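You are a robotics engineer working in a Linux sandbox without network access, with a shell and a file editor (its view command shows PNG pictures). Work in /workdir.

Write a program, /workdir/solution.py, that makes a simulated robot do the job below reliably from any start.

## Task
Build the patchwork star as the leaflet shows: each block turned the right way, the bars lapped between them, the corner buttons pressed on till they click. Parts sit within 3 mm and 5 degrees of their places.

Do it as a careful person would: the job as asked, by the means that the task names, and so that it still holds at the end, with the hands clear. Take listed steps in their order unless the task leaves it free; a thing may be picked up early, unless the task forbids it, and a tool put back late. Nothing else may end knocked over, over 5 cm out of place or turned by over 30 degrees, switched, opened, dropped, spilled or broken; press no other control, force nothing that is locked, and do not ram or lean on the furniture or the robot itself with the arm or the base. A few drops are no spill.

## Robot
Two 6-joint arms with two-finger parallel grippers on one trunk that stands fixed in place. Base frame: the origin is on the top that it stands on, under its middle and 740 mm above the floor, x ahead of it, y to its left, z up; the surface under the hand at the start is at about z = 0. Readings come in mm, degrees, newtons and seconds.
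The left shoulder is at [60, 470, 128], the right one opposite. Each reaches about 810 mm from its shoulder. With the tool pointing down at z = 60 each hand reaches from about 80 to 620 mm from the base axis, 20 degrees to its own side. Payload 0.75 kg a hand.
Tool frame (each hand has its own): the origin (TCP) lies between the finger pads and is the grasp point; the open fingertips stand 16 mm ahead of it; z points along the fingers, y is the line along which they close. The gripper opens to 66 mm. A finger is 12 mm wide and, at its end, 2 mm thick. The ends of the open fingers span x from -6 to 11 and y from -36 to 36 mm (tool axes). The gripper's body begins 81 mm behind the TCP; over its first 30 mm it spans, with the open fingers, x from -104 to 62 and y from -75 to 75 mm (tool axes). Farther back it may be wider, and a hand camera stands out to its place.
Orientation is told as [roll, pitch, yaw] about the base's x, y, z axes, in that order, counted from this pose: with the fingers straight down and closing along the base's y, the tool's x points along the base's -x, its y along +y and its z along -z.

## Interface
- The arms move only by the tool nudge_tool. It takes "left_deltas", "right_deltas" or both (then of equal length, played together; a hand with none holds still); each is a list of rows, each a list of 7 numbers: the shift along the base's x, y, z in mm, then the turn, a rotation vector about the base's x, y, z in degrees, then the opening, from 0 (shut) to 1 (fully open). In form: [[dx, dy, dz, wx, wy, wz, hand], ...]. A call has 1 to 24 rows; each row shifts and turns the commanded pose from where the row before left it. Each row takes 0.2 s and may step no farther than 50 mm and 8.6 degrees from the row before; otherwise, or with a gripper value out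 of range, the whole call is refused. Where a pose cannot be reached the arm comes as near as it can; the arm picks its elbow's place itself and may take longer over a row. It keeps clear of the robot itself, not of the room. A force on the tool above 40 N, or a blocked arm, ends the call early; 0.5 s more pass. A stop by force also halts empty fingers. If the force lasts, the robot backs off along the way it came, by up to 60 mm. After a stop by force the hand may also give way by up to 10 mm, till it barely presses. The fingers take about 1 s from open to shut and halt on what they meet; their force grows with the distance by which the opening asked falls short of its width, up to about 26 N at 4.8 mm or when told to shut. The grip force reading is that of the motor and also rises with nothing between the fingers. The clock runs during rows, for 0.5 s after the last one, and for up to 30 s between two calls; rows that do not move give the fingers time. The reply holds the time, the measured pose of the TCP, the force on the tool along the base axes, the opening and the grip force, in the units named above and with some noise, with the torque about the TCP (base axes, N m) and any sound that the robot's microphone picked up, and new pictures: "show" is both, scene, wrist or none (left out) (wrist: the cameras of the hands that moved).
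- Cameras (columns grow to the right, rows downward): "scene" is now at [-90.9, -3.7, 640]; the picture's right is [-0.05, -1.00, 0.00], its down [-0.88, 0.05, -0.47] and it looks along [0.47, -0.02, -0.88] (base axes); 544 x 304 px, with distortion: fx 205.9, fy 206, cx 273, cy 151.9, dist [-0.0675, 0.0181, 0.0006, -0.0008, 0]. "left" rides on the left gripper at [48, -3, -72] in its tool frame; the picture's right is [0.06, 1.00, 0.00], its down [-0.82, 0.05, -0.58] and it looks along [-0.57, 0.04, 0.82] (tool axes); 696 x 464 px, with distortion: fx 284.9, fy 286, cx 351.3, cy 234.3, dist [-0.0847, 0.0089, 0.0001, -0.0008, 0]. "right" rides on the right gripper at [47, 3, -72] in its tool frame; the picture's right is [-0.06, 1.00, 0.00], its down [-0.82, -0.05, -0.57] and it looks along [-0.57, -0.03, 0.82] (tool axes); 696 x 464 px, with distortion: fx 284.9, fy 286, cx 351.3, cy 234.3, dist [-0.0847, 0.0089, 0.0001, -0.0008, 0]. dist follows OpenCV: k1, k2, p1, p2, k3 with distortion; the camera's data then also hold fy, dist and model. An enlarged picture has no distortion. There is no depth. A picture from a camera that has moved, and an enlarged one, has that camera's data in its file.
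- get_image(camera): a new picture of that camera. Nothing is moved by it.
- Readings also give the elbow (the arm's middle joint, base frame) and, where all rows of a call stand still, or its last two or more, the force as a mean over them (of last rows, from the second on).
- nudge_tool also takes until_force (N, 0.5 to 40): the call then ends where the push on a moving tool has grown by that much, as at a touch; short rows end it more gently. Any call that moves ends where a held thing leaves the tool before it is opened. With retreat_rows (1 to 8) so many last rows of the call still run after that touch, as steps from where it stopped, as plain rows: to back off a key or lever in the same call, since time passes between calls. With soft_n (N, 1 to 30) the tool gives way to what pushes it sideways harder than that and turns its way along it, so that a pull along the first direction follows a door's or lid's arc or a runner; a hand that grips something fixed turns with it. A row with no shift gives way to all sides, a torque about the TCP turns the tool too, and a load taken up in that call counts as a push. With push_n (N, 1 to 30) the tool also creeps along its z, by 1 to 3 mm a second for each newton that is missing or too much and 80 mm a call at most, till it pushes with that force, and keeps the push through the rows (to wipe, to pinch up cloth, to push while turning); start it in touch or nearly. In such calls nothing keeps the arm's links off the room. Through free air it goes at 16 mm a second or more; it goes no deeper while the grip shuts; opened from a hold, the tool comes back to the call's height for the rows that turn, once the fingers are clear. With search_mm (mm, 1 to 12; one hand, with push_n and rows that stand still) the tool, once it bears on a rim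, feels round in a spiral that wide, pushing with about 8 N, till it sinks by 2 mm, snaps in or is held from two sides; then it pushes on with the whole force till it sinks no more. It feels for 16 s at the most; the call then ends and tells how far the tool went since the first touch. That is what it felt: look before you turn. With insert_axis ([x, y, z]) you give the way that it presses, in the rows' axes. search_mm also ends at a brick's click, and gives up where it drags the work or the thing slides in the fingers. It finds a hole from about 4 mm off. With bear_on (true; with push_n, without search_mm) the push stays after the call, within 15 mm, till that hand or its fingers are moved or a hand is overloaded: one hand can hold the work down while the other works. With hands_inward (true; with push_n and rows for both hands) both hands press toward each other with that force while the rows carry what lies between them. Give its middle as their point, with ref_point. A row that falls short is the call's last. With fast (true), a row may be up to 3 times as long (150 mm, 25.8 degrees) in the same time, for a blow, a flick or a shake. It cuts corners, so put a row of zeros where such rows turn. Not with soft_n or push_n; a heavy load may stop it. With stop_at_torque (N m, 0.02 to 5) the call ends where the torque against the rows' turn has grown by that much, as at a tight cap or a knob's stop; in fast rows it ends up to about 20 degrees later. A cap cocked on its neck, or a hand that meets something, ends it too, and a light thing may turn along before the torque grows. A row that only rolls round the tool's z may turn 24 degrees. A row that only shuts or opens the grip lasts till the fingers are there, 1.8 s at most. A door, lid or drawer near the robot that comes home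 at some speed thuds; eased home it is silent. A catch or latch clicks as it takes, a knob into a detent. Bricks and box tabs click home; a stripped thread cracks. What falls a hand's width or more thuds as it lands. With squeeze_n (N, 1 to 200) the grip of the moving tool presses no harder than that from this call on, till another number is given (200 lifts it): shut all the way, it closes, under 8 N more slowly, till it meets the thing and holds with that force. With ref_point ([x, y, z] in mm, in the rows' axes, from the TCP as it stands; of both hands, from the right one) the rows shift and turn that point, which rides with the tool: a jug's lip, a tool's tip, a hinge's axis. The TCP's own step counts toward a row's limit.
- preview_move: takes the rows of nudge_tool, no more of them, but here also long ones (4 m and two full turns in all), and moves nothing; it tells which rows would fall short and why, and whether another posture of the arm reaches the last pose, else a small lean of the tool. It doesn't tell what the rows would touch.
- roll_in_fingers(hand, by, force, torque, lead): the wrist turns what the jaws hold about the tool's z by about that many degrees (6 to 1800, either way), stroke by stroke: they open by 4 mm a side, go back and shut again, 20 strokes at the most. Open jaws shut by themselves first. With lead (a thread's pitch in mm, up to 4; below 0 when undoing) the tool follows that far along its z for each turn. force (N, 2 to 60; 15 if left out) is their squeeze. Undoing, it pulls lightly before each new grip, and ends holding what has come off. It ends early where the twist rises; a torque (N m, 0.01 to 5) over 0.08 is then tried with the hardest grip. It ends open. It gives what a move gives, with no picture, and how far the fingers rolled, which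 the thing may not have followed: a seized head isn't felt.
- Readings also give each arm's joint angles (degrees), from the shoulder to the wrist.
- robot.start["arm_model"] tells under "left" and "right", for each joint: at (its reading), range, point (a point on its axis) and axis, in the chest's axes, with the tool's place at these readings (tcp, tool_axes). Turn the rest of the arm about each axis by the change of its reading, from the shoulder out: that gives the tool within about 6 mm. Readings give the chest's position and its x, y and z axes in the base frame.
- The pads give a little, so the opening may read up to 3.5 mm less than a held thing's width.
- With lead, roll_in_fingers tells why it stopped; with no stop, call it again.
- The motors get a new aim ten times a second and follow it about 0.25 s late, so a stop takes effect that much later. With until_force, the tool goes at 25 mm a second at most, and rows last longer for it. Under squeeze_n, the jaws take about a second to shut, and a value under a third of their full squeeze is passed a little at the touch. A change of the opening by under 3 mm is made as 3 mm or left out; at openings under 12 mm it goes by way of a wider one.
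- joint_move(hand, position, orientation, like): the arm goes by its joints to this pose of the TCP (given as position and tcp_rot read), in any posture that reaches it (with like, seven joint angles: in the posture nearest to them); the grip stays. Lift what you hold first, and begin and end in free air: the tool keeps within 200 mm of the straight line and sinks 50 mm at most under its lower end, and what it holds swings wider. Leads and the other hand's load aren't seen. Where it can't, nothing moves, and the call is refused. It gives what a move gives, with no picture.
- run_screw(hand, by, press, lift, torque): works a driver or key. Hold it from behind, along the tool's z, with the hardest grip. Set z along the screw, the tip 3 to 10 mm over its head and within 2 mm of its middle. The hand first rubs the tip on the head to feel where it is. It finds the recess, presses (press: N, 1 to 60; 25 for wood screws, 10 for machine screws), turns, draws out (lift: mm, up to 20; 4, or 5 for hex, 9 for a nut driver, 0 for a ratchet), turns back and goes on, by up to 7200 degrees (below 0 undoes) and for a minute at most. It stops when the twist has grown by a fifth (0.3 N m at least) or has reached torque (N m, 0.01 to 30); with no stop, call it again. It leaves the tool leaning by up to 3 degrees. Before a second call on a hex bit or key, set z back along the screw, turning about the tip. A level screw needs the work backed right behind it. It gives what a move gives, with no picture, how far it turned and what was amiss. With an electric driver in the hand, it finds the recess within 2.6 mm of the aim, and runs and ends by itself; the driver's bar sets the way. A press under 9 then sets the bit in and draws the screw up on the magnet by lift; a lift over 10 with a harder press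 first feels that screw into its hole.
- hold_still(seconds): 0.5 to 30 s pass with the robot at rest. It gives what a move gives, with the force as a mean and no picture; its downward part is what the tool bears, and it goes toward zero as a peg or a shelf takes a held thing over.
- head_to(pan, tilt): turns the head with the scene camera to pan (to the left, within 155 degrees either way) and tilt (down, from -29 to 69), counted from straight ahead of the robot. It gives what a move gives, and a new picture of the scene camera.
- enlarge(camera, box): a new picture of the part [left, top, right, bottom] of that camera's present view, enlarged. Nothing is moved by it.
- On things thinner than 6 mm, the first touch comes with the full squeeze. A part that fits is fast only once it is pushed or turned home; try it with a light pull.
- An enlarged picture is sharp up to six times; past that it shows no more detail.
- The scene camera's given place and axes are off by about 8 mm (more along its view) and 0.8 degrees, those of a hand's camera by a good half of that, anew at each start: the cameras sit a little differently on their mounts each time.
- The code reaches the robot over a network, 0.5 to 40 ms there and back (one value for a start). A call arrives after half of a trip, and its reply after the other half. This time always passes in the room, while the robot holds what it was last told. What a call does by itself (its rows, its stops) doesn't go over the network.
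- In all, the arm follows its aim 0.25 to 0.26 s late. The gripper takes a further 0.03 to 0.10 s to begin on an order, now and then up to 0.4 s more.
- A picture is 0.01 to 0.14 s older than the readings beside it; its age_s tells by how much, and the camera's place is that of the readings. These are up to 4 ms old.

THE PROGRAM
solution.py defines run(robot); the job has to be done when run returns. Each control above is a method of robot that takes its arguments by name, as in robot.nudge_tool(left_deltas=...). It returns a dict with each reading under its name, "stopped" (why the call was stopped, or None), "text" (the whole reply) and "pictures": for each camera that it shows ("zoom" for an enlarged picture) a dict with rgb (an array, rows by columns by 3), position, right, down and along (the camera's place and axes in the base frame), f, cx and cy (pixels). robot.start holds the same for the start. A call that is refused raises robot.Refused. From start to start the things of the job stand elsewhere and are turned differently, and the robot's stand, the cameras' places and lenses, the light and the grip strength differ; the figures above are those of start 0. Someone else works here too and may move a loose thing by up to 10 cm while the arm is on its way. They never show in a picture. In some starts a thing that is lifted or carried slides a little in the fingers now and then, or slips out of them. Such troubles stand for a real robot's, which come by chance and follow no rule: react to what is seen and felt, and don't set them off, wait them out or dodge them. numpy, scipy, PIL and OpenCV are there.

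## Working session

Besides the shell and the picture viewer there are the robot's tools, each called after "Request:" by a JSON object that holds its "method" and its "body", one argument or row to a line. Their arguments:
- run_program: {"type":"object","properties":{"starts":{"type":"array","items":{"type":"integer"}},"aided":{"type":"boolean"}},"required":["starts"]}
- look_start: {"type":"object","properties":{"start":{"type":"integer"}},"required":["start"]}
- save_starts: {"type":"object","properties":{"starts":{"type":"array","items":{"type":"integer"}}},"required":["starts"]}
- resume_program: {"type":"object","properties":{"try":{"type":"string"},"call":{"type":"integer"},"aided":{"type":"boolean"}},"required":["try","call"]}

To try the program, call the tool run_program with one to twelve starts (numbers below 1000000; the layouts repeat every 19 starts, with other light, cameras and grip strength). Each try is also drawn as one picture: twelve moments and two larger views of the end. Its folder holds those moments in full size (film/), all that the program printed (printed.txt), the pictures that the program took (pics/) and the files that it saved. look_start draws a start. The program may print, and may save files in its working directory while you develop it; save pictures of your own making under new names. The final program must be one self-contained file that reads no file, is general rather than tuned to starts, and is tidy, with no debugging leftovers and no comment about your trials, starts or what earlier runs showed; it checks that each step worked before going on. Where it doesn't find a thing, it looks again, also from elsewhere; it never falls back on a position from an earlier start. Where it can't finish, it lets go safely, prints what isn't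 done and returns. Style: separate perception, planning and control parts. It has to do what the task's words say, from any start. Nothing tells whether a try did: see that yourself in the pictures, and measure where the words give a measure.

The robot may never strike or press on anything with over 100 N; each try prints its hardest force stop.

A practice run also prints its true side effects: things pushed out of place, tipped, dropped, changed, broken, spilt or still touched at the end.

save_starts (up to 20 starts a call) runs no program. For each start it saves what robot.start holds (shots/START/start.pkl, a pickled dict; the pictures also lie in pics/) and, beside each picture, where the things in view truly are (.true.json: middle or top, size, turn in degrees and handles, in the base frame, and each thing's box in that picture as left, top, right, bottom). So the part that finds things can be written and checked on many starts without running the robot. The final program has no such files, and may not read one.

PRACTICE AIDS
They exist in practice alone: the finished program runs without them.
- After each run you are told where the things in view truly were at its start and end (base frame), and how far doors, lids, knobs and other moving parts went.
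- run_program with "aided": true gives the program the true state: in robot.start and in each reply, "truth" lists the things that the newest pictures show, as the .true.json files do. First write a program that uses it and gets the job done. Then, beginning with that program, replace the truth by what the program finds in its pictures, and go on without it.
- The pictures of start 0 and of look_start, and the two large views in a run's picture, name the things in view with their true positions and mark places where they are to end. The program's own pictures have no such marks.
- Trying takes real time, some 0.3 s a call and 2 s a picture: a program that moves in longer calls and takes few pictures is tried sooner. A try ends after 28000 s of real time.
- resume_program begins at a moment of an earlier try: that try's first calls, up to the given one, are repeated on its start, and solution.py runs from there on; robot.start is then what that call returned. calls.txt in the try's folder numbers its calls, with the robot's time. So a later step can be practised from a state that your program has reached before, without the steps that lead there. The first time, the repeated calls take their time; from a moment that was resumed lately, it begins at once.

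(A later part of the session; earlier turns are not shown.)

```bash
cd /workdir && ls && wc -l src/*.py && cat dev/build.sh && cat src/00_head.py src/10_geom.py src/20_models.py
```

```text
dev
pics
runs
shots
solution.py
src
src_013
start0
tmp
   13 src/00_head.py
  211 src/10_geom.py
  273 src/20_models.py
  180 src/30_vision.py
  193 src/35_find.py
   54 src/37_track.py
   54 src/40_calibrate.py
  245 src/50_plan.py
  156 src/60_arm.py
  129 src/70_workshop.py
  235 src/80_handle.py
   76 src/90_job.py
 1819 total
#!/bin/bash
# development build: sources + recorder
cd /workdir && cat src/*.py dev/rec.py > solution.py && python3 -c "import ast;ast.parse(open('solution.py').read())" && wc -l solution.py
"""Builds the patchwork star: nine blocks, three light bars, four dark bars and four buttons.

Parts of this file: geometry, models of the parts, perception, planning, control, and the job itself.
Lengths are in mm and angles in degrees; poses are 4 x 4 matrices.
"""
import itertools
from dataclasses import dataclass, field

import cv2
import numpy as np
from scipy.optimize import least_squares, linear_sum_assignment
from scipy.spatial.transform import Rotation

# ======================================================================================
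# Geometry
# ======================================================================================

HANDS = ("left", "right")
UP = np.array([0.0, 0.0, 1.0])
FINGERS_DOWN = np.diag([-1.0, 1.0, -1.0])


def rotation(vector):
    return cv2.Rodrigues(np.radians(np.asarray(vector, float)))[0]


def rotation_vector(matrix):
    return Rotation.from_matrix(matrix).as_rotvec(degrees=True)


def pose(position=(0, 0, 0), matrix=None):
    result = np.eye(4)
    result[:3, 3] = position
    if matrix is not None:
        result[:3, :3] = matrix
    return result


def level_pose(x, y, z=0.0, yaw=0.0):
    return pose((x, y, z), rotation((0, 0, yaw)))


def tool_pose(position, yaw, lean):
    """Fingers down and turned by yaw; a positive lean brings the hand's camera over the fingertips."""
    return pose(position, rotation((0, 0, yaw)) @ rotation((0, lean, 0)) @ FINGERS_DOWN)


def inverse(transform):
    back = transform[:3, :3].T
    return pose(-back @ transform[:3, 3], back)


def carry(transform, points):
    return np.asarray(points, float) @ transform[:3, :3].T + transform[:3, 3]


def twist_pose(twist):
    return pose(twist[:3], rotation(twist[3:]))


def pose_twist(transform):
    return np.r_[transform[:3, 3], rotation_vector(transform[:3, :3])]


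def shifted(transform, shift):
    return pose(shift) @ transform


def wrap(angle, period=360.0):
    return (angle + period / 2) % period - period / 2


def yaw_of(transform):
    return float(np.degrees(np.arctan2(transform[1, 0], transform[0, 0])))


def tilt_of(transform):
    return float(np.degrees(np.arccos(np.clip(transform[2, 2], -1, 1))))


def nearest_rotation(matrix):
    left, _, right = np.linalg.svd(matrix)
    return left @ right


def camera_pose(data):
    return pose(data["position"], nearest_rotation(np.c_[data["right"], data["down"], data["along"]]))


class Kinematics:
    """Closed-form model of one arm; q holds waist, shoulder, elbow and the three wrist joints."""

    JOINTS = [0, 1, 3, 4, 5, 6]

    def __init__(self, start, hand):
        model = start["arm_model"][hand]
        points = np.array(model["point"], float)
        self.sign = np.sign(model["axis"][0][2])
        self.shoulder = points[1] + np.round(start["chest position"])
        self.limits = np.array(model["range"], float)[self.JOINTS]
        upper = points[3] - points[1]
        self.upper = np.linalg.norm(upper)
        self.fore = np.linalg.norm(points[5] - points[3])
        self.hand = np.linalg.norm(np.array(model["tcp"]) - points[5])
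        azimuth = np.radians(self.sign * model["at"][0])
        outward = upper[:2] @ [np.cos(azimuth), np.sin(azimuth)]
        self.bend = np.degrees(np.arctan2(outward, upper[2])) - model["at"][1]

    def chain(self, q):
        """Returns the elbow, the wrist's middle, the tool's pose and the six joint axes."""
        waist = rotation((0, 0, self.sign * q[0]))
        elbow = self.shoulder + self.upper * (waist @ rotation((0, q[1] + self.bend, 0)))[:, 2]
        forearm = waist @ rotation((0, q[1] + q[2], 0)) @ rotation((0, 0, self.sign * q[3]))
        wrist = elbow + self.fore * forearm[:, 2]
        tool = forearm @ rotation((0, q[4], 0)) @ rotation((0, 0, self.sign * q[5]))
        axes = np.array([self.sign * UP, waist[:, 1], waist[:, 1],
                         self.sign * forearm[:, 2], forearm[:, 1], self.sign * tool[:, 2]])
        return elbow, wrist, pose(wrist + self.hand * tool[:, 2], tool), axes

    def forward(self, q):
        return self.chain(q)[2]

    def load(self, q):
        """Rough torque, in N m, that the arm's weight puts on each joint."""
        elbow, wrist, tool, axes = self.chain(q)
        on_wrist = 0.8 * (carry(tool, (-10, 0, -100)) - wrist)
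        on_elbow = on_wrist + 1.45 * (wrist - elbow)
        on_shoulder = on_elbow + 2.2 * (elbow - self.shoulder)
        levers = np.array([on_shoulder, on_shoulder, on_elbow, on_wrist, on_wrist, on_wrist])
        return 9.81e-3 * (levers[:, 0] * axes[:, 1] - levers[:, 1] * axes[:, 0])

    def solve(self, tool):
        """Joint angles with the elbow up and the wrist bent downward, or None out of reach."""
        x, y, z = tool[:3, 3] - self.hand * tool[:3, 2] - self.shoulder
        reach = np.sqrt(x * x + y * y + z * z)
        cosine = (reach ** 2 - self.upper ** 2 - self.fore ** 2) / (2 * self.upper * self.fore)
        if abs(cosine) >= 1:
            return None
        knee = np.arccos(cosine)
        upper = np.arctan2(np.hypot(x, y), z) - np.arctan2(self.fore * np.sin(knee), self.upper + self.fore * cosine)
        azimuth, upper, knee = np.degrees([np.arctan2(y, x), upper, knee])
        w = (rotation((0, 0, azimuth)) @ rotation((0, upper + knee, 0))).T @ tool[:3, :3]
        roll, pitch, spin = np.degrees([np.arctan2(w[1, 2], w[0, 2]), np.arccos(np.clip(w[2, 2], -1, 1)),
                                        np.arctan2(w[2, 1], -w[2, 0])])
        return np.array([self.sign * azimuth, upper - self.bend, knee + self.bend,
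                         self.sign * roll, pitch, self.sign * spin])

    def jacobian(self, q, point):
        """Shift of a point that rides on the tool, and the tool's turn, for one degree of each joint."""
        elbow, wrist, _, axes = self.chain(q)
        levers = point - np.array([self.shoulder, self.shoulder, elbow, wrist, wrist, wrist])
        return np.c_[np.radians(np.cross(axes, levers)), axes].T

    def margin(self, q):
        """Degrees left to the nearest joint limit, stretched elbow or straight wrist."""
        if q is None:
            return -np.inf
        return min((q - self.limits[:, 0]).min(), (self.limits[:, 1] - q).min(),
                   q[2] - self.bend - 12, q[4] - 10, 100 - abs(q[3]))

    def read(self, reply, hand):
        """Joint angles, finer than their own readings, from all readings of the arm together."""
        angles = np.array(reply[hand + "_joint angles"], float)[self.JOINTS]
        turn = Rotation.from_euler("xyz", reply[hand + "_tcp_rot"], degrees=True).as_matrix() @ FINGERS_DOWN

        def misfit(q):
            elbow, _, tool, _ = self.chain(q)
            return np.r_[tool[:3, 3] - reply[hand + "_position"], 0.7 * (elbow - reply[hand + "_elbow"]),
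                         2 * rotation_vector(tool[:3, :3] @ turn.T), 2 * (q - angles)]

        here = misfit(angles)
        slopes = np.array([misfit(angles + step) - here for step in np.eye(6) * 0.01]).T / 0.01
        return angles - np.linalg.lstsq(slopes, here, rcond=None)[0]

    def route(self, q_from, q_to, fractions):
        """Joint angles on a way that swings the wrist round the shoulder and keeps a held thing level."""
        ends = [self.chain(q) for q in (q_from, q_to)]
        polar = [np.array([np.hypot(*(wrist - self.shoulder)[:2]), np.radians(self.sign * q[0]), wrist[2]])
                 for (_, wrist, _, _), q in zip(ends, (q_from, q_to))]
        first, last = (tool[:3, :3] for _, _, tool, _ in ends)
        rough = self.sign * ((q_to[0] - q_from[0]) - (q_to[5] - q_from[5]))
        exact = np.degrees(np.arctan2(last[1, 1], last[0, 1]) - np.arctan2(first[1, 1], first[0, 1]))
        yaw = rough + wrap(exact - rough)
        rest = rotation_vector(first.T @ rotation((0, 0, -yaw)) @ last)
        way = []
        for t in fractions:
            radius, azimuth, height = polar[0] + t * (polar[1] - polar[0])
            turn = rotation((0, 0, yaw * t)) @ first @ rotation(rest * t)
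            wrist = np.r_[self.shoulder[:2] + radius * np.array([np.cos(azimuth), np.sin(azimuth)]), height]
            way.append(self.solve(pose(wrist + self.hand * turn[:, 2], turn)))
        return way



class ArmModel:
    """Where one hand and its camera truly are for given joint readings.

    errors holds six joint offsets, six joint flexes per N m of load, and the twist of the camera's mount.
    """

    SPREAD = np.array([3] * 6 + [0.01, 0.1, 0.3, 0.7, 0.5, 0.3] + [4, 4, 7, 0.4, 0.4, 0.4])

    def __init__(self, start, hand):
        self.kinematics = Kinematics(start, hand)
        rated_tool = self.kinematics.forward(self.kinematics.read(start, hand))
        self.rated_mount = inverse(rated_tool) @ camera_pose(start["pictures"][hand])
        self.errors = np.zeros(len(self.SPREAD))

    @property
    def mount(self):
        return self.rated_mount @ twist_pose(self.errors[12:])

    def true_angles(self, q):
        return q + self.errors[:6] + self.errors[6:12] * self.kinematics.load(q + self.errors[:6])

    def readings(self, angles):
        """The joint readings at which the joints truly stand at these angles."""
        q = angles - self.errors[:6]
        for _ in range(2):
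            q = q + angles - self.true_angles(q)
        return q

    def tool(self, q):
        return self.kinematics.forward(self.true_angles(q))

# ======================================================================================
# Models of the parts and of the finished star
# ======================================================================================

PITCH = 71.0
PLATE = 12.0
STUD = 8.0
BLOCK_HALF, BLOCK_HEIGHT = 27.0, 18.0
BAR_HALF_LENGTH, BAR_HALF_WIDTH, BAR_HEIGHT, LAP = 114.5, 8.0, 28.0, 14.0
BUTTON_RADIUS, BUTTON_HEIGHT, CHAMFER = 12.0, 14.0, 1.5
PIN_RADIUS, HOLE_RADIUS = 2.9, 3.6
SHORT_PIN_TOP, TALL_PIN_TOP = PLATE + 11.5, PLATE + 36.5
RIM = 1.5 * PITCH


class Shape:
    """A union of boxes and upright cylinders, with sample points along its edges and markings.

    A box is (low corner, high corner), a cylinder (x, y, radius, bottom, top), a ring (x, y, radius, z)
    and a line (one end, other end). Outer edges are rounded with the given radius.
    """

    def __init__(self, boxes=(), cylinders=(), rings=(), lines=(), rounding=0.0, step=3.0):
        self.boxes = np.array(boxes, float).reshape(-1, 2, 3)
        self.cylinders = np.array(cylinders, float).reshape(-1, 5)
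        self.rounding = rounding
        corners = np.vstack([self.boxes.reshape(-1, 3)] + [[(x - r, y - r, bottom), (x + r, y + r, top)]
                                                           for x, y, r, bottom, top in self.cylinders])
        self.low, self.high = corners.min(0), corners.max(0)
        edges = [edge for box in self.boxes for edge in self._box_edges(box, step)]
        for x, y, radius, bottom, top in self.cylinders:
            edges += self._circle(x, y, radius, top, UP, step) + self._circle(x, y, radius, bottom, -UP, step)
        for x, y, radius, z in rings:
            edges += self._circle(x, y, radius, z, 0 * UP, step)
        for first, last in np.array(lines, float).reshape(-1, 2, 3):
            length = np.linalg.norm(last - first)
            edges += [(point, (last - first) / length, 0 * UP, 0 * UP)
                      for point in np.linspace(first, last, int(length / step))]
        self.points, self.tangents, self.faces_a, self.faces_b = np.array(edges).transpose(1, 0, 2)

    def _box_edges(self, box, step):
        for axis in range(3):
            along, a, b = np.roll(np.eye(3), -axis, axis=0)
            count = max(1, int(np.ptp(box[:, axis]) / step))
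            places = box[0, axis] + (np.arange(count) + 0.5) / count * np.ptp(box[:, axis])
            for i, j in itertools.product((0, 1), repeat=2):
                points = places[:, None] * along + a * box[i] + b * box[j]
                filled = sum(self._in_boxes(points + 0.05 * (u * a + v * b)).astype(int)
                             for u in (-1, 1) for v in (-1, 1))
                for point in points[filled == 1]:
                    yield point, along, (2 * i - 1) * a, (2 * j - 1) * b

    @staticmethod
    def _circle(x, y, radius, z, face, step):
        angles = np.linspace(0, 2 * np.pi, max(12, int(2 * np.pi * radius / step)), endpoint=False)
        spokes = np.c_[np.cos(angles), np.sin(angles), 0 * angles]
        return [(radius * spoke + (x, y, z), np.cross(UP, spoke), abs(face[2]) * spoke, face) for spoke in spokes]

    def _in_boxes(self, points):
        return ((points[:, None] > self.boxes[:, 0]) & (points[:, None] < self.boxes[:, 1])).all(2).any(1)

    def outline(self, eye):
        """Points of the edges that face the eye, where they appear from there, and their tangents."""
        a = ((eye - self.points) * self.faces_a).sum(1, keepdims=True)
        b = ((eye - self.points) * self.faces_b).sum(1, keepdims=True)
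        bulge = np.where(a * b < 0, abs(b) * self.faces_a + abs(a) * self.faces_b, self.faces_a + self.faces_b)
        bulge /= np.linalg.norm(bulge, axis=1, keepdims=True) + 1e-9
        points = [self.points + self.rounding * (bulge - self.faces_a - self.faces_b)]
        sharp, tangents = [self.points], [self.tangents]
        for x, y, radius, bottom, top in self.cylinders:
            toward = eye[:2] - (x, y)
            opening = np.arccos(min(1.0, radius / (np.linalg.norm(toward) + 1e-9)))
            heights = np.linspace(bottom, top, 8)[1:-1, None] * UP
            for angle in np.arctan2(toward[1], toward[0]) + np.array([-opening, opening]):
                flank = heights + (x + radius * np.cos(angle), y + radius * np.sin(angle), 0)
                points, sharp, tangents = points + [flank], sharp + [flank], tangents + [np.tile(UP, (6, 1))]
        facing = ~self.hides(eye, np.vstack(sharp))
        return np.vstack(points)[facing], np.vstack(tangents)[facing]

    def hides(self, eye, points, shrink=0.1):
        """Tells for each point whether the shape stands between it and the eye."""
        rays = points - eye
        rays = np.where(abs(rays) < 1e-9, 1e-9, rays)
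        hidden = np.zeros(len(points), bool)
        for low, high in self.boxes:
            a, b = (low + shrink - eye) / rays, (high - shrink - eye) / rays
            enter, leave = np.minimum(a, b).max(1), np.maximum(a, b).min(1)
            hidden |= (enter < leave) & (enter < 1) & (leave > 0)
        for x, y, radius, bottom, top in self.cylinders:
            origin = eye[:2] - (x, y)
            square, linear = (rays[:, :2] ** 2).sum(1), rays[:, :2] @ origin
            root = np.sqrt(np.maximum(linear ** 2 - square * (origin @ origin - (radius - shrink) ** 2), 0))
            a, b = (bottom + shrink - eye[2]) / rays[:, 2], (top - shrink - eye[2]) / rays[:, 2]
            enter = np.maximum((-linear - root) / square, np.minimum(a, b))
            leave = np.minimum((-linear + root) / square, np.maximum(a, b))
            hidden |= (enter < leave) & (enter < 1) & (leave > 0)
        return hidden

    def distance(self, points):
        """Distance of each point from the shape; below zero inside."""
        excess = [np.maximum(low - points, points - high) for low, high in self.boxes]
        excess += [np.c_[np.linalg.norm(points[:, :2] - (x, y), axis=1) - radius,
                         np.maximum(bottom - points[:, 2], points[:, 2] - top)]
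                   for x, y, radius, bottom, top in self.cylinders]
        return np.min([np.linalg.norm(np.maximum(e, 0), axis=1) + np.minimum(e.max(1), 0) for e in excess], axis=0)


def slab(x, y, half_x, half_y, bottom, top):
    return (x - half_x, y - half_y, bottom), (x + half_x, y + half_y, top)


def bar_boxes(y, bottom, notches_up):
    beam, teeth = (bottom, bottom + LAP) if notches_up else (bottom + LAP, bottom)
    return ([slab(0, y, BAR_HALF_LENGTH, BAR_HALF_WIDTH, beam, beam + LAP)]
            + [slab(i * PITCH, y, BLOCK_HALF, BAR_HALF_WIDTH, teeth, teeth + LAP) for i in (-1, 0, 1)])


def board_shape():
    """The board's fixed bar runs along its x axis, on its +y side."""
    studs = [slab(i * PITCH, j * PITCH, 10, 10, PLATE, PLATE + STUD) for i in (-1, 0, 1) for j in (-1, 0, 1)]
    pins = [(i * RIM, j * PITCH / 2, PIN_RADIUS, PLATE - 1, SHORT_PIN_TOP) for i in (-1, 1) for j in (-1, 1)]
    pins += [(i * RIM, j * RIM, PIN_RADIUS, PLATE - 1 + LAP * (j > 0), TALL_PIN_TOP) for i in (-1, 1) for j in (-1, 1)]
    return Shape([slab(0, 0, 122, 122, 3, PLATE)] + studs + bar_boxes(RIM, PLATE, True), pins, rounding=0.7)


def block_shape(split):
    """The coloured half of a split block points to its corner at +x, +y."""
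    end = BLOCK_HALF - 3
    return Shape([slab(0, 0, BLOCK_HALF, BLOCK_HALF, 0, BLOCK_HEIGHT)], rounding=2.2, step=2.0,
                 lines=[((-end, end, BLOCK_HEIGHT), (end, -end, BLOCK_HEIGHT))] * split)


def bar_shape(notches_up):
    holes = [(i * RIM, 0, HOLE_RADIUS, LAP if notches_up else BAR_HEIGHT) for i in (-1, 1)]
    return Shape(bar_boxes(0, 0, notches_up), rings=holes, rounding=0.8)


def button_shape():
    return Shape(cylinders=[(0, 0, BUTTON_RADIUS, 0.5, BUTTON_HEIGHT - CHAMFER)],
                 rings=[(0, 0, BUTTON_RADIUS - CHAMFER, BUTTON_HEIGHT)], step=1.5)


# Colours as (log red/green, log blue/green, log brightness) against the grey table, with their tolerances.
COLOURS = {
    "grey": ((0.0, 0.0, -0.15), (0.035, 0.04, 0.22)),
    "black": ((0.0, 0.0, -1.15), (0.05, 0.06, 0.3)),
    "white": ((0.0, -0.02, 0.36), (0.035, 0.04, 0.1)),
    "cream": ((0.04, -0.1, 0.36), (0.035, 0.05, 0.16)),
    "board": ((0.11, -0.23, 0.22), (0.035, 0.045, 0.3)),
    "light": ((0.18, -0.31, 0.0), (0.035, 0.045, 0.3)),
    "dark": ((0.3, -0.25, -0.7), (0.07, 0.07, 0.28)),
    "red": ((0.8, -0.06, -0.5), (0.22, 0.06, 0.35)),
    "teal": ((-0.65, 0.0, -0.4), (0.22, 0.06, 0.35)),
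    "yellow": ((0.21, -0.9, -0.15), (0.05, 0.2, 0.35)),
}
PALE = ("white", "cream")


def colour_bits(*names):
    return sum(1 << list(COLOURS).index(name) for name in set(names))


def lattice(xs, ys, zs):
    return np.stack(np.meshgrid(xs, ys, zs, indexing="ij"), axis=-1).reshape(-1, 3).astype(float)


class Kind:
    """A sort of part: its shape, the turn after which it looks the same, and the colours it shows.

    probes are points inside it, paint the colours that show there, and halo points on the table around it.
    """

    def __init__(self, name, family, shape, half_size, height, symmetry, colours):
        self.name, self.family, self.shape, self.symmetry = name, family, shape, symmetry
        self.half_size, self.height = np.array(half_size, float), height
        self.pieces = [(shape, np.eye(4))]
        self.colours = colour_bits(*colours)
        xs, ys = (np.linspace(3 - half, half - 3, int(np.clip(half / 2.7, 2, 14 if family == "bar" else 8)))
                  for half in half_size)
        probes = lattice(xs, ys, (4, LAP - 1, LAP + 1, height - 1) if family == "bar" else (4, height - 2))
        self.probes = probes[shape.distance(probes) < 0]
        self.paint = np.full(len(self.probes), self.colours)
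        if symmetry == 360:
            top, across = self.probes[:, 2] > height / 2, self.probes[:, :2].sum(1)
            self.paint[top & (across > 3)] = colour_bits(colours[0])
            self.paint[top & (across < -3)] = colour_bits(*PALE)
        if family == "bar":
            self.paint[self.probes[:, 2] < height - 2] |= colour_bits("dark")
        if family == "board":
            self.paint[(abs(self.probes[:, :2]) < RIM).all(1)] = ~colour_bits("grey", "black")
        around = lattice(*(np.linspace(-half - 10, half + 10, int(np.clip(half / 5, 4, 12))) for half in half_size), [0])
        self.halo = around[(abs(around[:, :2]) > self.half_size + 9).any(1)]


BLOCK_SIZE, BAR_SIZE = (BLOCK_HALF, BLOCK_HALF), (BAR_HALF_LENGTH, BAR_HALF_WIDTH)
TEAL = Kind("teal block", "block", block_shape(True), BLOCK_SIZE, BLOCK_HEIGHT, 360, ("teal", *PALE))
RED = Kind("red block", "block", block_shape(True), BLOCK_SIZE, BLOCK_HEIGHT, 360, ("red", *PALE))
YELLOW = Kind("yellow block", "block", block_shape(False), BLOCK_SIZE, BLOCK_HEIGHT, 90, ("yellow",))
LIGHT = Kind("light bar", "bar", bar_shape(True), BAR_SIZE, BAR_HEIGHT, 180, ("light",))
DARK = Kind("dark bar", "bar", bar_shape(False), BAR_SIZE, BAR_HEIGHT, 180, ("dark",))
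BUTTON = Kind("button", "button", button_shape(), (BUTTON_RADIUS, BUTTON_RADIUS), BUTTON_HEIGHT, 1, PALE)
BOARD = Kind("board", "board", board_shape(), (122, 122), PLATE, 90, ("board", "light", "dark"))


@dataclass(eq=False)
class Slot:
    """A place of the finished star: the leaflet's step that fills it, and its pose on the board.

    catches are the heights over its seat at which the part meets the stud, pins, blocks or bars that guide it.
    """

    step: int
    kind: Kind
    local: np.ndarray
    catches: tuple
    filled: bool = False


def star_slots():
    """The star of the leaflet: teal corners pointing outward, and a red pinwheel round a yellow middle."""
    tall, short = TALL_PIN_TOP - PLATE, SHORT_PIN_TOP - PLATE
    slots = [Slot(2, YELLOW, level_pose(0, 0, PLATE), (STUD,)),
             Slot(3, LIGHT, level_pose(0, -RIM, PLATE), (tall, BLOCK_HEIGHT))]
    for quarter in (level_pose(0, 0, 0, yaw) for yaw in (0, 90, 180, 270)):
        slots += [Slot(2, TEAL, quarter @ level_pose(PITCH, PITCH, PLATE), (STUD,)),
                  Slot(2, RED, quarter @ level_pose(0, PITCH, PLATE, -90), (STUD,)),
                  Slot(5, BUTTON, quarter @ level_pose(RIM, RIM, PLATE + BAR_HEIGHT), (tall - BAR_HEIGHT,))]
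    for side in (-1, 1):
        slots += [Slot(3, LIGHT, level_pose(0, side * PITCH / 2, PLATE), (BLOCK_HEIGHT, short)),
                  Slot(4, DARK, level_pose(side * PITCH / 2, 0, PLATE, 90), (BAR_HEIGHT, BLOCK_HEIGHT, LAP)),
                  Slot(4, DARK, level_pose(side * RIM, 0, PLATE, 90), (BAR_HEIGHT, tall - LAP, LAP))]
    return sorted(slots, key=lambda slot: slot.step)


@dataclass(eq=False)
class Part:
    kind: Kind
    place: np.ndarray


@dataclass
class World:
    """What is known of the table: the board, its slots, the loose parts and what stands in the way."""

    board: np.ndarray = None
    slots: list = field(default_factory=star_slots)
    parts: list = field(default_factory=list)
    fixtures: list = field(default_factory=list)

    def assembly(self):
        """The board and the parts that sit on it, each as (shape, pose on the board)."""
        return [(BOARD.shape, np.eye(4))] + [(slot.kind.shape, slot.local) for slot in self.slots if slot.filled]

    def bodies(self, without=None):
        """Everything on the table as (shape, pose)."""
        built = [] if self.board is None else [(shape, self.board @ local) for shape, local in self.assembly()]
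        return (built + self.fixtures
                + [(part.kind.shape, part.place) for part in self.parts if part is not without])

    def open_slots(self):
        return [slot for slot in self.slots if not slot.filled]

    def missing(self):
        """The kinds of the parts that are neither in their slots nor known to lie about."""
        kinds = [slot.kind for slot in self.open_slots()]
        for part in self.parts:
            kinds.remove(part.kind)
        return kinds

    def next_slots(self):
        """The open slots of the leaflet's first unfinished step."""
        return [slot for slot in self.open_slots() if slot.step == self.open_slots()[0].step]
```

```bash
cd /workdir && cat src/30_vision.py src/35_find.py
```

```text
# ======================================================================================
# Perception: pictures and the fit of a shape's edges to them
# ======================================================================================

GAMMA = 2.2


def sample(image, pixels):
    """Red, green and blue at a two-dimensional array of pixel places."""
    return cv2.remap(image, pixels.astype(np.float32), None, cv2.INTER_LINEAR, borderMode=cv2.BORDER_REPLICATE)


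def finger_corners(gap, side):
    """Corners of one finger's blade and of its root, in the tool's frame."""
    blade = ([(x, y, 16) for x in (-4, 8) for y in (0, 2)] + [(x, 0, -52) for x in (-12, 14)]
             + [(x, y, -46) for x in (-28, 30) for y in (9, 22)])
    root = [(x, y, z) for x, z in ((-28, -46), (29, -44), (29, -56), (18, -72), (-20, -72)) for y in (6, 24)]
    return [(np.array(corners) + (0, gap / 2, 0)) * (1, side, 1) for corners in (blade, root)]


class Picture:
    """A camera picture with its lens, its place in the room, and the bodies that block its view."""

    def __init__(self, data, place, blockers=()):
        self.rgb = data["rgb"]
        self.size = np.array(self.rgb.shape[1::-1])
        self.focal = np.array([data["f"], data.get("fy", data["f"])])
        self.middle = np.array([data["cx"], data["cy"]]) - 0.5
        self.distortion = np.array(data.get("dist", np.zeros(5)), float)
        self.smooth = cv2.GaussianBlur(self.rgb.astype(np.float32), (0, 0), 0.6) + 12
        self.light = cv2.GaussianBlur((np.maximum(self.rgb, 0).astype(np.float32) / 255) ** GAMMA, (0, 0), 0.6) + 0.012
        self.place = place
        self.shadows = [cv2.convexHull(self._slopes(corners).astype(np.float32))[:, 0] for corners in blockers]

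    def _slopes(self, points):
        local = carry(inverse(self.place), points)
        return local[:, :2] / np.maximum(local[:, 2:], 1e-3)

    def project(self, points):
        x, y = self._slopes(points).T
        k1, k2, p1, p2, k3 = self.distortion
        square = np.minimum(x * x + y * y, 3.5)
        gain = 1 + square * (k1 + square * (k2 + square * k3))
        bent = np.c_[x * gain + 2 * p1 * x * y + p2 * (square + 2 * x * x),
                     y * gain + 2 * p2 * x * y + p1 * (square + 2 * y * y)]
        return bent * self.focal + self.middle

    def rays(self, pixels, depth):
        """The points at a depth that a picture without distortion shows at these pixels."""
        return carry(self.place, depth * np.c_[(pixels - self.middle) / self.focal, np.ones(len(pixels))])

    def sees(self, points, margin=4):
        pixels, slopes = self.project(points), self._slopes(points)
        seen = (pixels > margin).all(1) & (pixels < self.size - 1 - margin).all(1)
        for hull in self.shadows:
            sides = np.roll(hull, -1, axis=0) - hull
            outward = np.c_[sides[:, 1], -sides[:, 0]] / np.linalg.norm(sides, axis=1, keepdims=True)
            seen &= (slopes @ outward.T - (hull * outward).sum(1)).max(1) > margin / self.focal[0]
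        return seen

    def edges_across(self, pixels, normals, reach):
        """Places and strengths of the steps in brightness or colour along each normal."""
        steps = np.arange(-reach - 1, reach + 1.01, 0.5)
        lines = pixels[:, None] + steps[:, None] * normals[:, None]
        sideways = normals[:, None, ::-1] * (1, -1)
        profile = sum(sample(self.light, lines + k * sideways) for k in (-1.5, 0, 1.5)) / 3
        change, colour = profile[:, 2:] - profile[:, :-2], profile[:, 1:-1]
        level = np.linalg.norm(colour, axis=2)
        light = (change * colour).sum(2) / level
        strength = np.sqrt(np.maximum(12 * (change ** 2).sum(2) - 11 * light ** 2, 0))
        before, here, after = strength[:, :-2], strength[:, 1:-1], strength[:, 2:]
        contrast = here / level[:, 1:-1] / GAMMA
        peak = (here > before) & (here >= after) & (contrast > 0.025)
        places = steps[2:-2] + 0.25 * (before - after) / np.minimum(before - 2 * here + after, -1e-9)
        return np.where(peak, places, 0), np.where(peak, np.minimum(contrast / 0.12, 1), 0)


@dataclass
class Fit:
    place: np.ndarray
    points: np.ndarray = ()
    quality: float = 0.0


def visible_edges(picture, pieces, place, others):
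    """Edge points and tangents, in the room, of pieces (shape, pose) that ride on place."""
    eye = picture.place[:3, 3]
    bodies = [(shape, place @ local) for shape, local in pieces]
    points, tangents, owners = [], [], []
    for index, (shape, where) in enumerate(bodies):
        own_points, own_tangents = shape.outline(carry(inverse(where), eye))
        points.append(carry(where, own_points))
        tangents.append(own_tangents @ where[:3, :3].T)
        owners.append(np.full(len(own_points), index))
    points, tangents, owners = np.vstack(points), np.vstack(tangents), np.concatenate(owners)
    seen = picture.sees(points)
    for index, (shape, where) in enumerate(bodies + list(others)):
        back, open_ = inverse(where), seen & (owners != index)
        seen[open_] = ~shape.hides(carry(back, eye), carry(back, points[open_]), shrink=-0.3)
    return points[seen], tangents[seen]


def edge_readings(picture, pieces, guess, twist, others, window):
    """For each visible edge point: its place on the pieces, the edges found across it, and how the twist moves it."""
    place = guess @ twist_pose(twist)
    points, tangents = visible_edges(picture, pieces, place, others)
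    if len(points) < 10:
        return None
    pixels, local = picture.project(points), carry(inverse(place), points)
    along = picture.project(points + 0.1 * tangents) - pixels
    normals = along[:, ::-1] * (-1, 1) / (np.linalg.norm(along, axis=1, keepdims=True) + 1e-12)
    slopes = np.array([((picture.project(carry(guess @ twist_pose(twist + step), local)) - pixels) * normals).sum(1)
                       for step in np.eye(6) * 0.01]).T / 0.01
    return (local, *picture.edges_across(pixels, normals, window), slopes)


def fit_edges(pictures, pieces, guess, spread, others=(), reach=12):
    """Moves pieces from a guessed pose till their edges lie on those of the pictures.

    spread is how far the guess may be off: three shifts along and three turns about its own axes.
    reach is how far, in pixels, edges are sought; others are (shape, pose) that may hide some.
    """
    twist, stiffness = np.zeros(6), np.diag(1 / np.array(spread, float) ** 2)
    for window, blurs in ((reach, np.geomspace(reach / 2, 1.5, 6)), (5, (2, 1.4, 1)), (3, (1, 0.7, 0.7))):
        readings = list(filter(None, (edge_readings(picture, pieces, guess, twist, others, window) for picture in pictures)))
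        if not readings:
            return Fit(guess)
        local, found, strength, slopes = (np.vstack(column) for column in zip(*readings))
        change = np.zeros(6)
        for blur in np.repeat(blurs, 3):
            votes = strength * np.exp(-0.5 * ((found - (slopes @ change)[:, None]) / blur) ** 2)
            total = votes.sum(1)
            targets, trust = (votes * found).sum(1) / (total + 1e-12), total / (total + 0.2)
            weighted = slopes.T * trust / (2 * blur) ** 2
            change = np.linalg.solve(weighted @ slopes + stiffness, weighted @ targets - stiffness @ twist)
        twist = twist + change
    return Fit(guess @ twist_pose(twist), local, float(np.mean(trust > 0.4)))


def refine(pictures, pieces, guess, spread, others=(), reaches=(16, 5)):
    for reach in reaches:
        fit = fit_edges(pictures, pieces, guess, spread, others, reach)
        guess = fit.place
    return fit


def best_fit(fits, enough=1.0):
    """The best of the fits; stops at the first that is good enough."""
    best = None
    for fit in fits:
        if best is None or fit.quality > best.quality:
            best = fit
        if best.quality > enough:
            break
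    return best


def matched(tile, whole):
    """The data of an enlarged picture, brought to the exposure of the picture that it is a part of."""
    part, rows, columns = Picture(tile, whole.place), *tile["rgb"].shape[:2]
    points = part.rays(lattice(np.linspace(8, columns - 8, 40), np.linspace(8, rows - 8, 24), [0])[:, :2], 1000)
    ours, theirs = (sample(picture.rgb, picture.project(points)[None]) + 1.0 for picture in (part, whole))
    return {**tile, "rgb": tile["rgb"] * np.float32(np.median(theirs / ours))}


def stitched(tiles, focal):
    """Joins enlarged pictures of one camera into one picture's data with the given focal length."""
    corners = np.array([(np.array([(0, 0), tile["rgb"].shape[1::-1]]) - (tile["cx"], tile["cy"])) * focal / tile["f"]
                        for tile in tiles])
    low, high = corners[:, 0].min(0), corners[:, 1].max(0)
    size = tuple(int(side) for side in high - low)
    total, weights = np.zeros(size[::-1] + (3,), np.float32), np.full(size[::-1] + (1,), 1e-6, np.float32)
    for tile, (corner, _) in zip(tiles, corners):
        scale = focal / tile["f"]
        warp = np.c_[scale * np.eye(2), corner - low + (scale - 1) / 2]
        weight = cv2.warpAffine(np.ones(tile["rgb"].shape[:2], np.float32), warp, size)[..., None]
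        total += weight * cv2.warpAffine(tile["rgb"], warp, size, flags=cv2.INTER_CUBIC, borderMode=cv2.BORDER_REPLICATE)
        weights += weight
    return {"rgb": total / weights, "f": focal, "cx": -low[0], "cy": -low[1]}

# ======================================================================================
# Perception: finding things by their colours
# ======================================================================================

CELL = 2.0
LAYER = 4.5
TABLE_X, TABLE_Y = np.arange(-80, 760, CELL), np.arange(-780, 780, CELL)
UNSEEN = colour_bits("black")
HEAD_SPREAD = (8, 8, 8, 0.8, 0.8, 3)
LEAFLET_LEAN, LEAFLET_HEIGHT = 17.0, 320.0


def table_colour(pictures):
    """The colour of the table in one camera: the commonest nearly grey one where the table should be."""
    spots = lattice(np.arange(80, 500, 8), np.arange(-520, 520, 8), [0])
    colours = np.vstack([sample(picture.smooth, picture.project(spots)[None])[0][picture.sees(spots)]
                         for picture in pictures])
    logs = np.log(colours)
    tints = logs[:, [0, 2]] - logs[:, [1]]
    centre, lit = np.zeros(2), logs.mean(1) > np.percentile(logs.mean(1), 90) - 0.8
    for radius in (0.16, 0.1, 0.06, 0.06):
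        grey = lit & (np.linalg.norm(tints - centre, axis=1) < radius)
        centre = np.median(tints[grey], axis=0)
    return np.median(colours[grey], axis=0)


def colour_map(picture, white):
    """For each pixel, the bit of the colour that it most likely shows."""
    logs = np.log(cv2.GaussianBlur(np.maximum(picture.smooth, 1), (0, 0), 0.7) / white).astype(np.float32)
    features = np.dstack([logs[..., 0] - logs[..., 1], logs[..., 2] - logs[..., 1], logs.mean(2)])
    costs = [(((features - np.float32(middle)) / np.float32(tolerance)) ** 2).sum(2) + 2 * np.log(tolerance).sum()
             for middle, tolerance in COLOURS.values()]
    return (1 << np.argmin(costs, axis=0)).astype(np.int16)


class ColourView:
    """The colours that a picture shows at points of the room."""

    def __init__(self, picture, white):
        self.picture = picture
        self.map = colour_map(picture, white)
        self.layers = {}

    def at(self, points):
        seen = self.picture.sees(points)
        columns, rows = np.round(self.picture.project(points[seen])).astype(int).T
        bits = np.full(len(points), UNSEEN, np.int16)
        bits[seen] = self.map[rows, columns]
        return bits

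    def layer(self, height):
        """The colours on a level grid over the table."""
        level = int(round(height / LAYER))
        if level not in self.layers:
            self.layers[level] = self.at(lattice(TABLE_X, TABLE_Y, [level * LAYER])).reshape(len(TABLE_X), -1)
        return self.layers[level]

    def likeness(self, kind, place):
        """The share of a part at this place that shows its colours."""
        bits = self.at(carry(place, kind.probes))
        return np.sum(bits & kind.paint > 0) / max(np.sum(bits != UNSEEN), 0.25 * len(bits))

    def bare(self, kind, place):
        """Whether nothing but table shows under and around a part at this place."""
        points = carry(place, np.vstack([kind.probes * (1, 1, 0), kind.halo]))
        return np.mean(self.at(points) == colour_bits("grey")) > 0.97

    def shares(self, seeds, points, wanted):
        """For each grid cell in seeds, the share of points around it that show a wanted colour."""
        hits, seen = np.zeros(len(seeds)), np.zeros(len(seeds))
        for (x, y, z), bits in zip(points, wanted):
            found = self.layer(z).take(seeds + int(round(x / CELL)) * len(TABLE_Y) + int(round(y / CELL)), mode="clip")
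            hits += found & bits > 0
            seen += found != UNSEEN
        return hits / np.maximum(seen, 0.7 * len(points))

    def candidates(self, kind, limit, allowed):
        """Level poses on the table at which the colours suit the kind, best first."""
        stride = {"board": 4, "button": 1}.get(kind.family, 2)
        wanted = ~colour_bits("grey", "black") if kind is BOARD else kind.colours
        rows, columns = stride * np.array(np.nonzero(self.layer(kind.height)[::stride, ::stride] & wanted))
        places = np.c_[TABLE_X[rows], TABLE_Y[columns], 0 * rows]
        keep = allowed(places)
        seeds, places = (rows * len(TABLE_Y) + columns)[keep], places[keep]
        best, best_yaw = np.zeros(len(seeds)), np.zeros(len(seeds))
        for yaw in np.arange(0, kind.symmetry, 10 if kind.family == "block" else 3):
            turn = level_pose(0, 0, 0, yaw)
            body = self.shares(seeds, carry(turn, kind.probes), kind.paint)
            halo = self.shares(seeds, carry(turn, kind.halo), itertools.repeat(colour_bits("grey")))
            score = (body > 0.55) * (body + 0.3 * halo)
            best_yaw[score > best] = yaw
            best = np.maximum(best, score)
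        poses = []
        while len(poses) < limit and len(best) and best.max() > 0:
            index = np.argmax(best)
            poses.append(level_pose(*places[index], best_yaw[index]))
            best[(abs(carry(inverse(poses[-1]), places)[:, :2]) < np.minimum(kind.half_size + 3, 40)).all(1)] = 0
        return poses


def on_table(places):
    return (places[:, 0] > 50) & (places[:, 0] < 620) & (abs(places[:, 1]) < 730)


def levelled(place):
    return level_pose(place[0, 3], place[1, 3], 0, yaw_of(place))


def board_guesses(view, last_pose):
    if last_pose is not None:
        yield last_pose
    guesses = view.candidates(BOARD, 2, lambda places: on_table(places) & (abs(places[:, 1]) < 400))
    shifts = ((0, 0), (-16, 0), (16, 0), (-32, 0), (0, 16), (0, -16))
    for guess, shift, yaw in itertools.product(guesses, shifts, (0, 90, 180, 270)):
        yield level_pose(*shift) @ guess @ level_pose(0, 0, 0, yaw)


def find_board(view, world):
    """The best fit of the board, with the parts that it carries, anywhere on the table."""
    fits = (refine([view.picture], world.assembly(), guess, HEAD_SPREAD, reaches=(12, 5))
            for guess in board_guesses(view, world.board))
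    return best_fit(fits, 0.93) or Fit(np.eye(4))


def find_leaflets(view):
    """The standing leaflets as (shape, pose): slabs that lean back from the near edges of large pale patches."""
    pale = (view.layer(0) & colour_bits(*PALE) > 0).astype(np.uint8)
    pale[TABLE_X < 380] = 0
    count, labels, stats, _ = cv2.connectedComponentsWithStats(pale)
    leaflets = []
    for label in range(1, count):
        if stats[label, cv2.CC_STAT_AREA] * CELL ** 2 < 5000 or stats[label, cv2.CC_STAT_WIDTH] * CELL < 120:
            continue
        patch = labels == label
        rows, columns = np.nonzero(patch & ~np.roll(patch, 1, axis=0) & (np.cumsum(patch, axis=0) == 1))
        edge = np.c_[TABLE_X[rows], TABLE_Y[columns], 0 * rows]
        lines = [level_pose(*point, yaw) for point in edge[::4] for yaw in np.arange(-30, 30.1, 1)]
        foot = max(lines, key=lambda line: np.sum(abs(carry(inverse(line), edge)[:, 0]) < 2.5))
        local = carry(inverse(foot), edge)
        across = local[abs(local[:, 0]) < 35, 1]
        place = foot @ twist_pose((0, 0, 0, 0, LEAFLET_LEAN, 0))
        printed = view.at(carry(place, lattice([0], np.arange(across.min(), across.max(), 3), np.arange(0, 200, 3))))
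        if np.ptp(across) > 100 and all(np.mean(printed == colour_bits(name)) > 0.002 for name in ("teal", "red")):
            leaflets.append((Shape([((0, across.min() - 5, -30), (80, across.max() + 5, LEAFLET_HEIGHT))], step=100), place))
    return leaflets


def fit_part(view, kind, guess, others=(), reach=6, spread=(4, 4, 2, 0.3, 0.3, 5)):
    """Fits a part that lies on the table; returns its pose and a score from its edges and colours."""
    best = Fit(guess)
    for across in (0, -5, 5) if kind.family == "bar" else (0,):
        for along in (0, -7, 7, -14, 14) if kind.family == "bar" else (0,):
            fit = fit_edges([view.picture], kind.pieces, guess @ level_pose(along, across), spread, others, reach)
            best = max(best, fit, key=lambda each: each.quality)
        if not 0.5 < best.quality < 0.85:
            break
    return best.place, min(best.quality, view.likeness(kind, best.place) + 0.1)


def turned_right(view, kind, place):
    """Whether a split block shows its coloured half where this pose has it."""
    quarters = range(0, kind.symmetry, 90) if kind.family == "block" else [0]
    return max(quarters, key=lambda yaw: view.likeness(kind, place @ level_pose(0, 0, 0, yaw))) == 0


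def overlaps(part, bodies):
    return any(shape.distance(carry(inverse(where) @ part.place, part.kind.probes)).min() < -1 for shape, where in bodies)


def find_parts(view, kinds, bodies, allowed=on_table):
    """The parts that lie on the table, clear of the bodies; kinds lists one entry for each part sought."""
    eye = view.picture.place[:3, 3]

    def in_the_open(places):
        keep = allowed(places)
        for shape, where in bodies:
            back = inverse(where)
            keep[keep] = ~shape.hides(carry(back, eye), carry(back, places[keep] + 8 * UP))
        return keep

    found = []
    for kind in dict.fromkeys(kinds):
        for guess in view.candidates(kind, 2 * kinds.count(kind) + 3, in_the_open):
            place, score = fit_part(view, kind, guess, bodies)
            found.append((score, Part(kind, place)))
    parts, wanted = [], list(kinds)
    for score, part in sorted(found, key=lambda pair: -pair[0] - (pair[1].kind is not BUTTON)):
        taken = bodies + [(other.kind.shape, other.place) for other in parts]
        if score > (0.75 if part.kind is BUTTON else 0.65) and part.kind in wanted and not overlaps(part, taken):
            wanted.remove(part.kind)
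            parts.append(part)
    return parts
```

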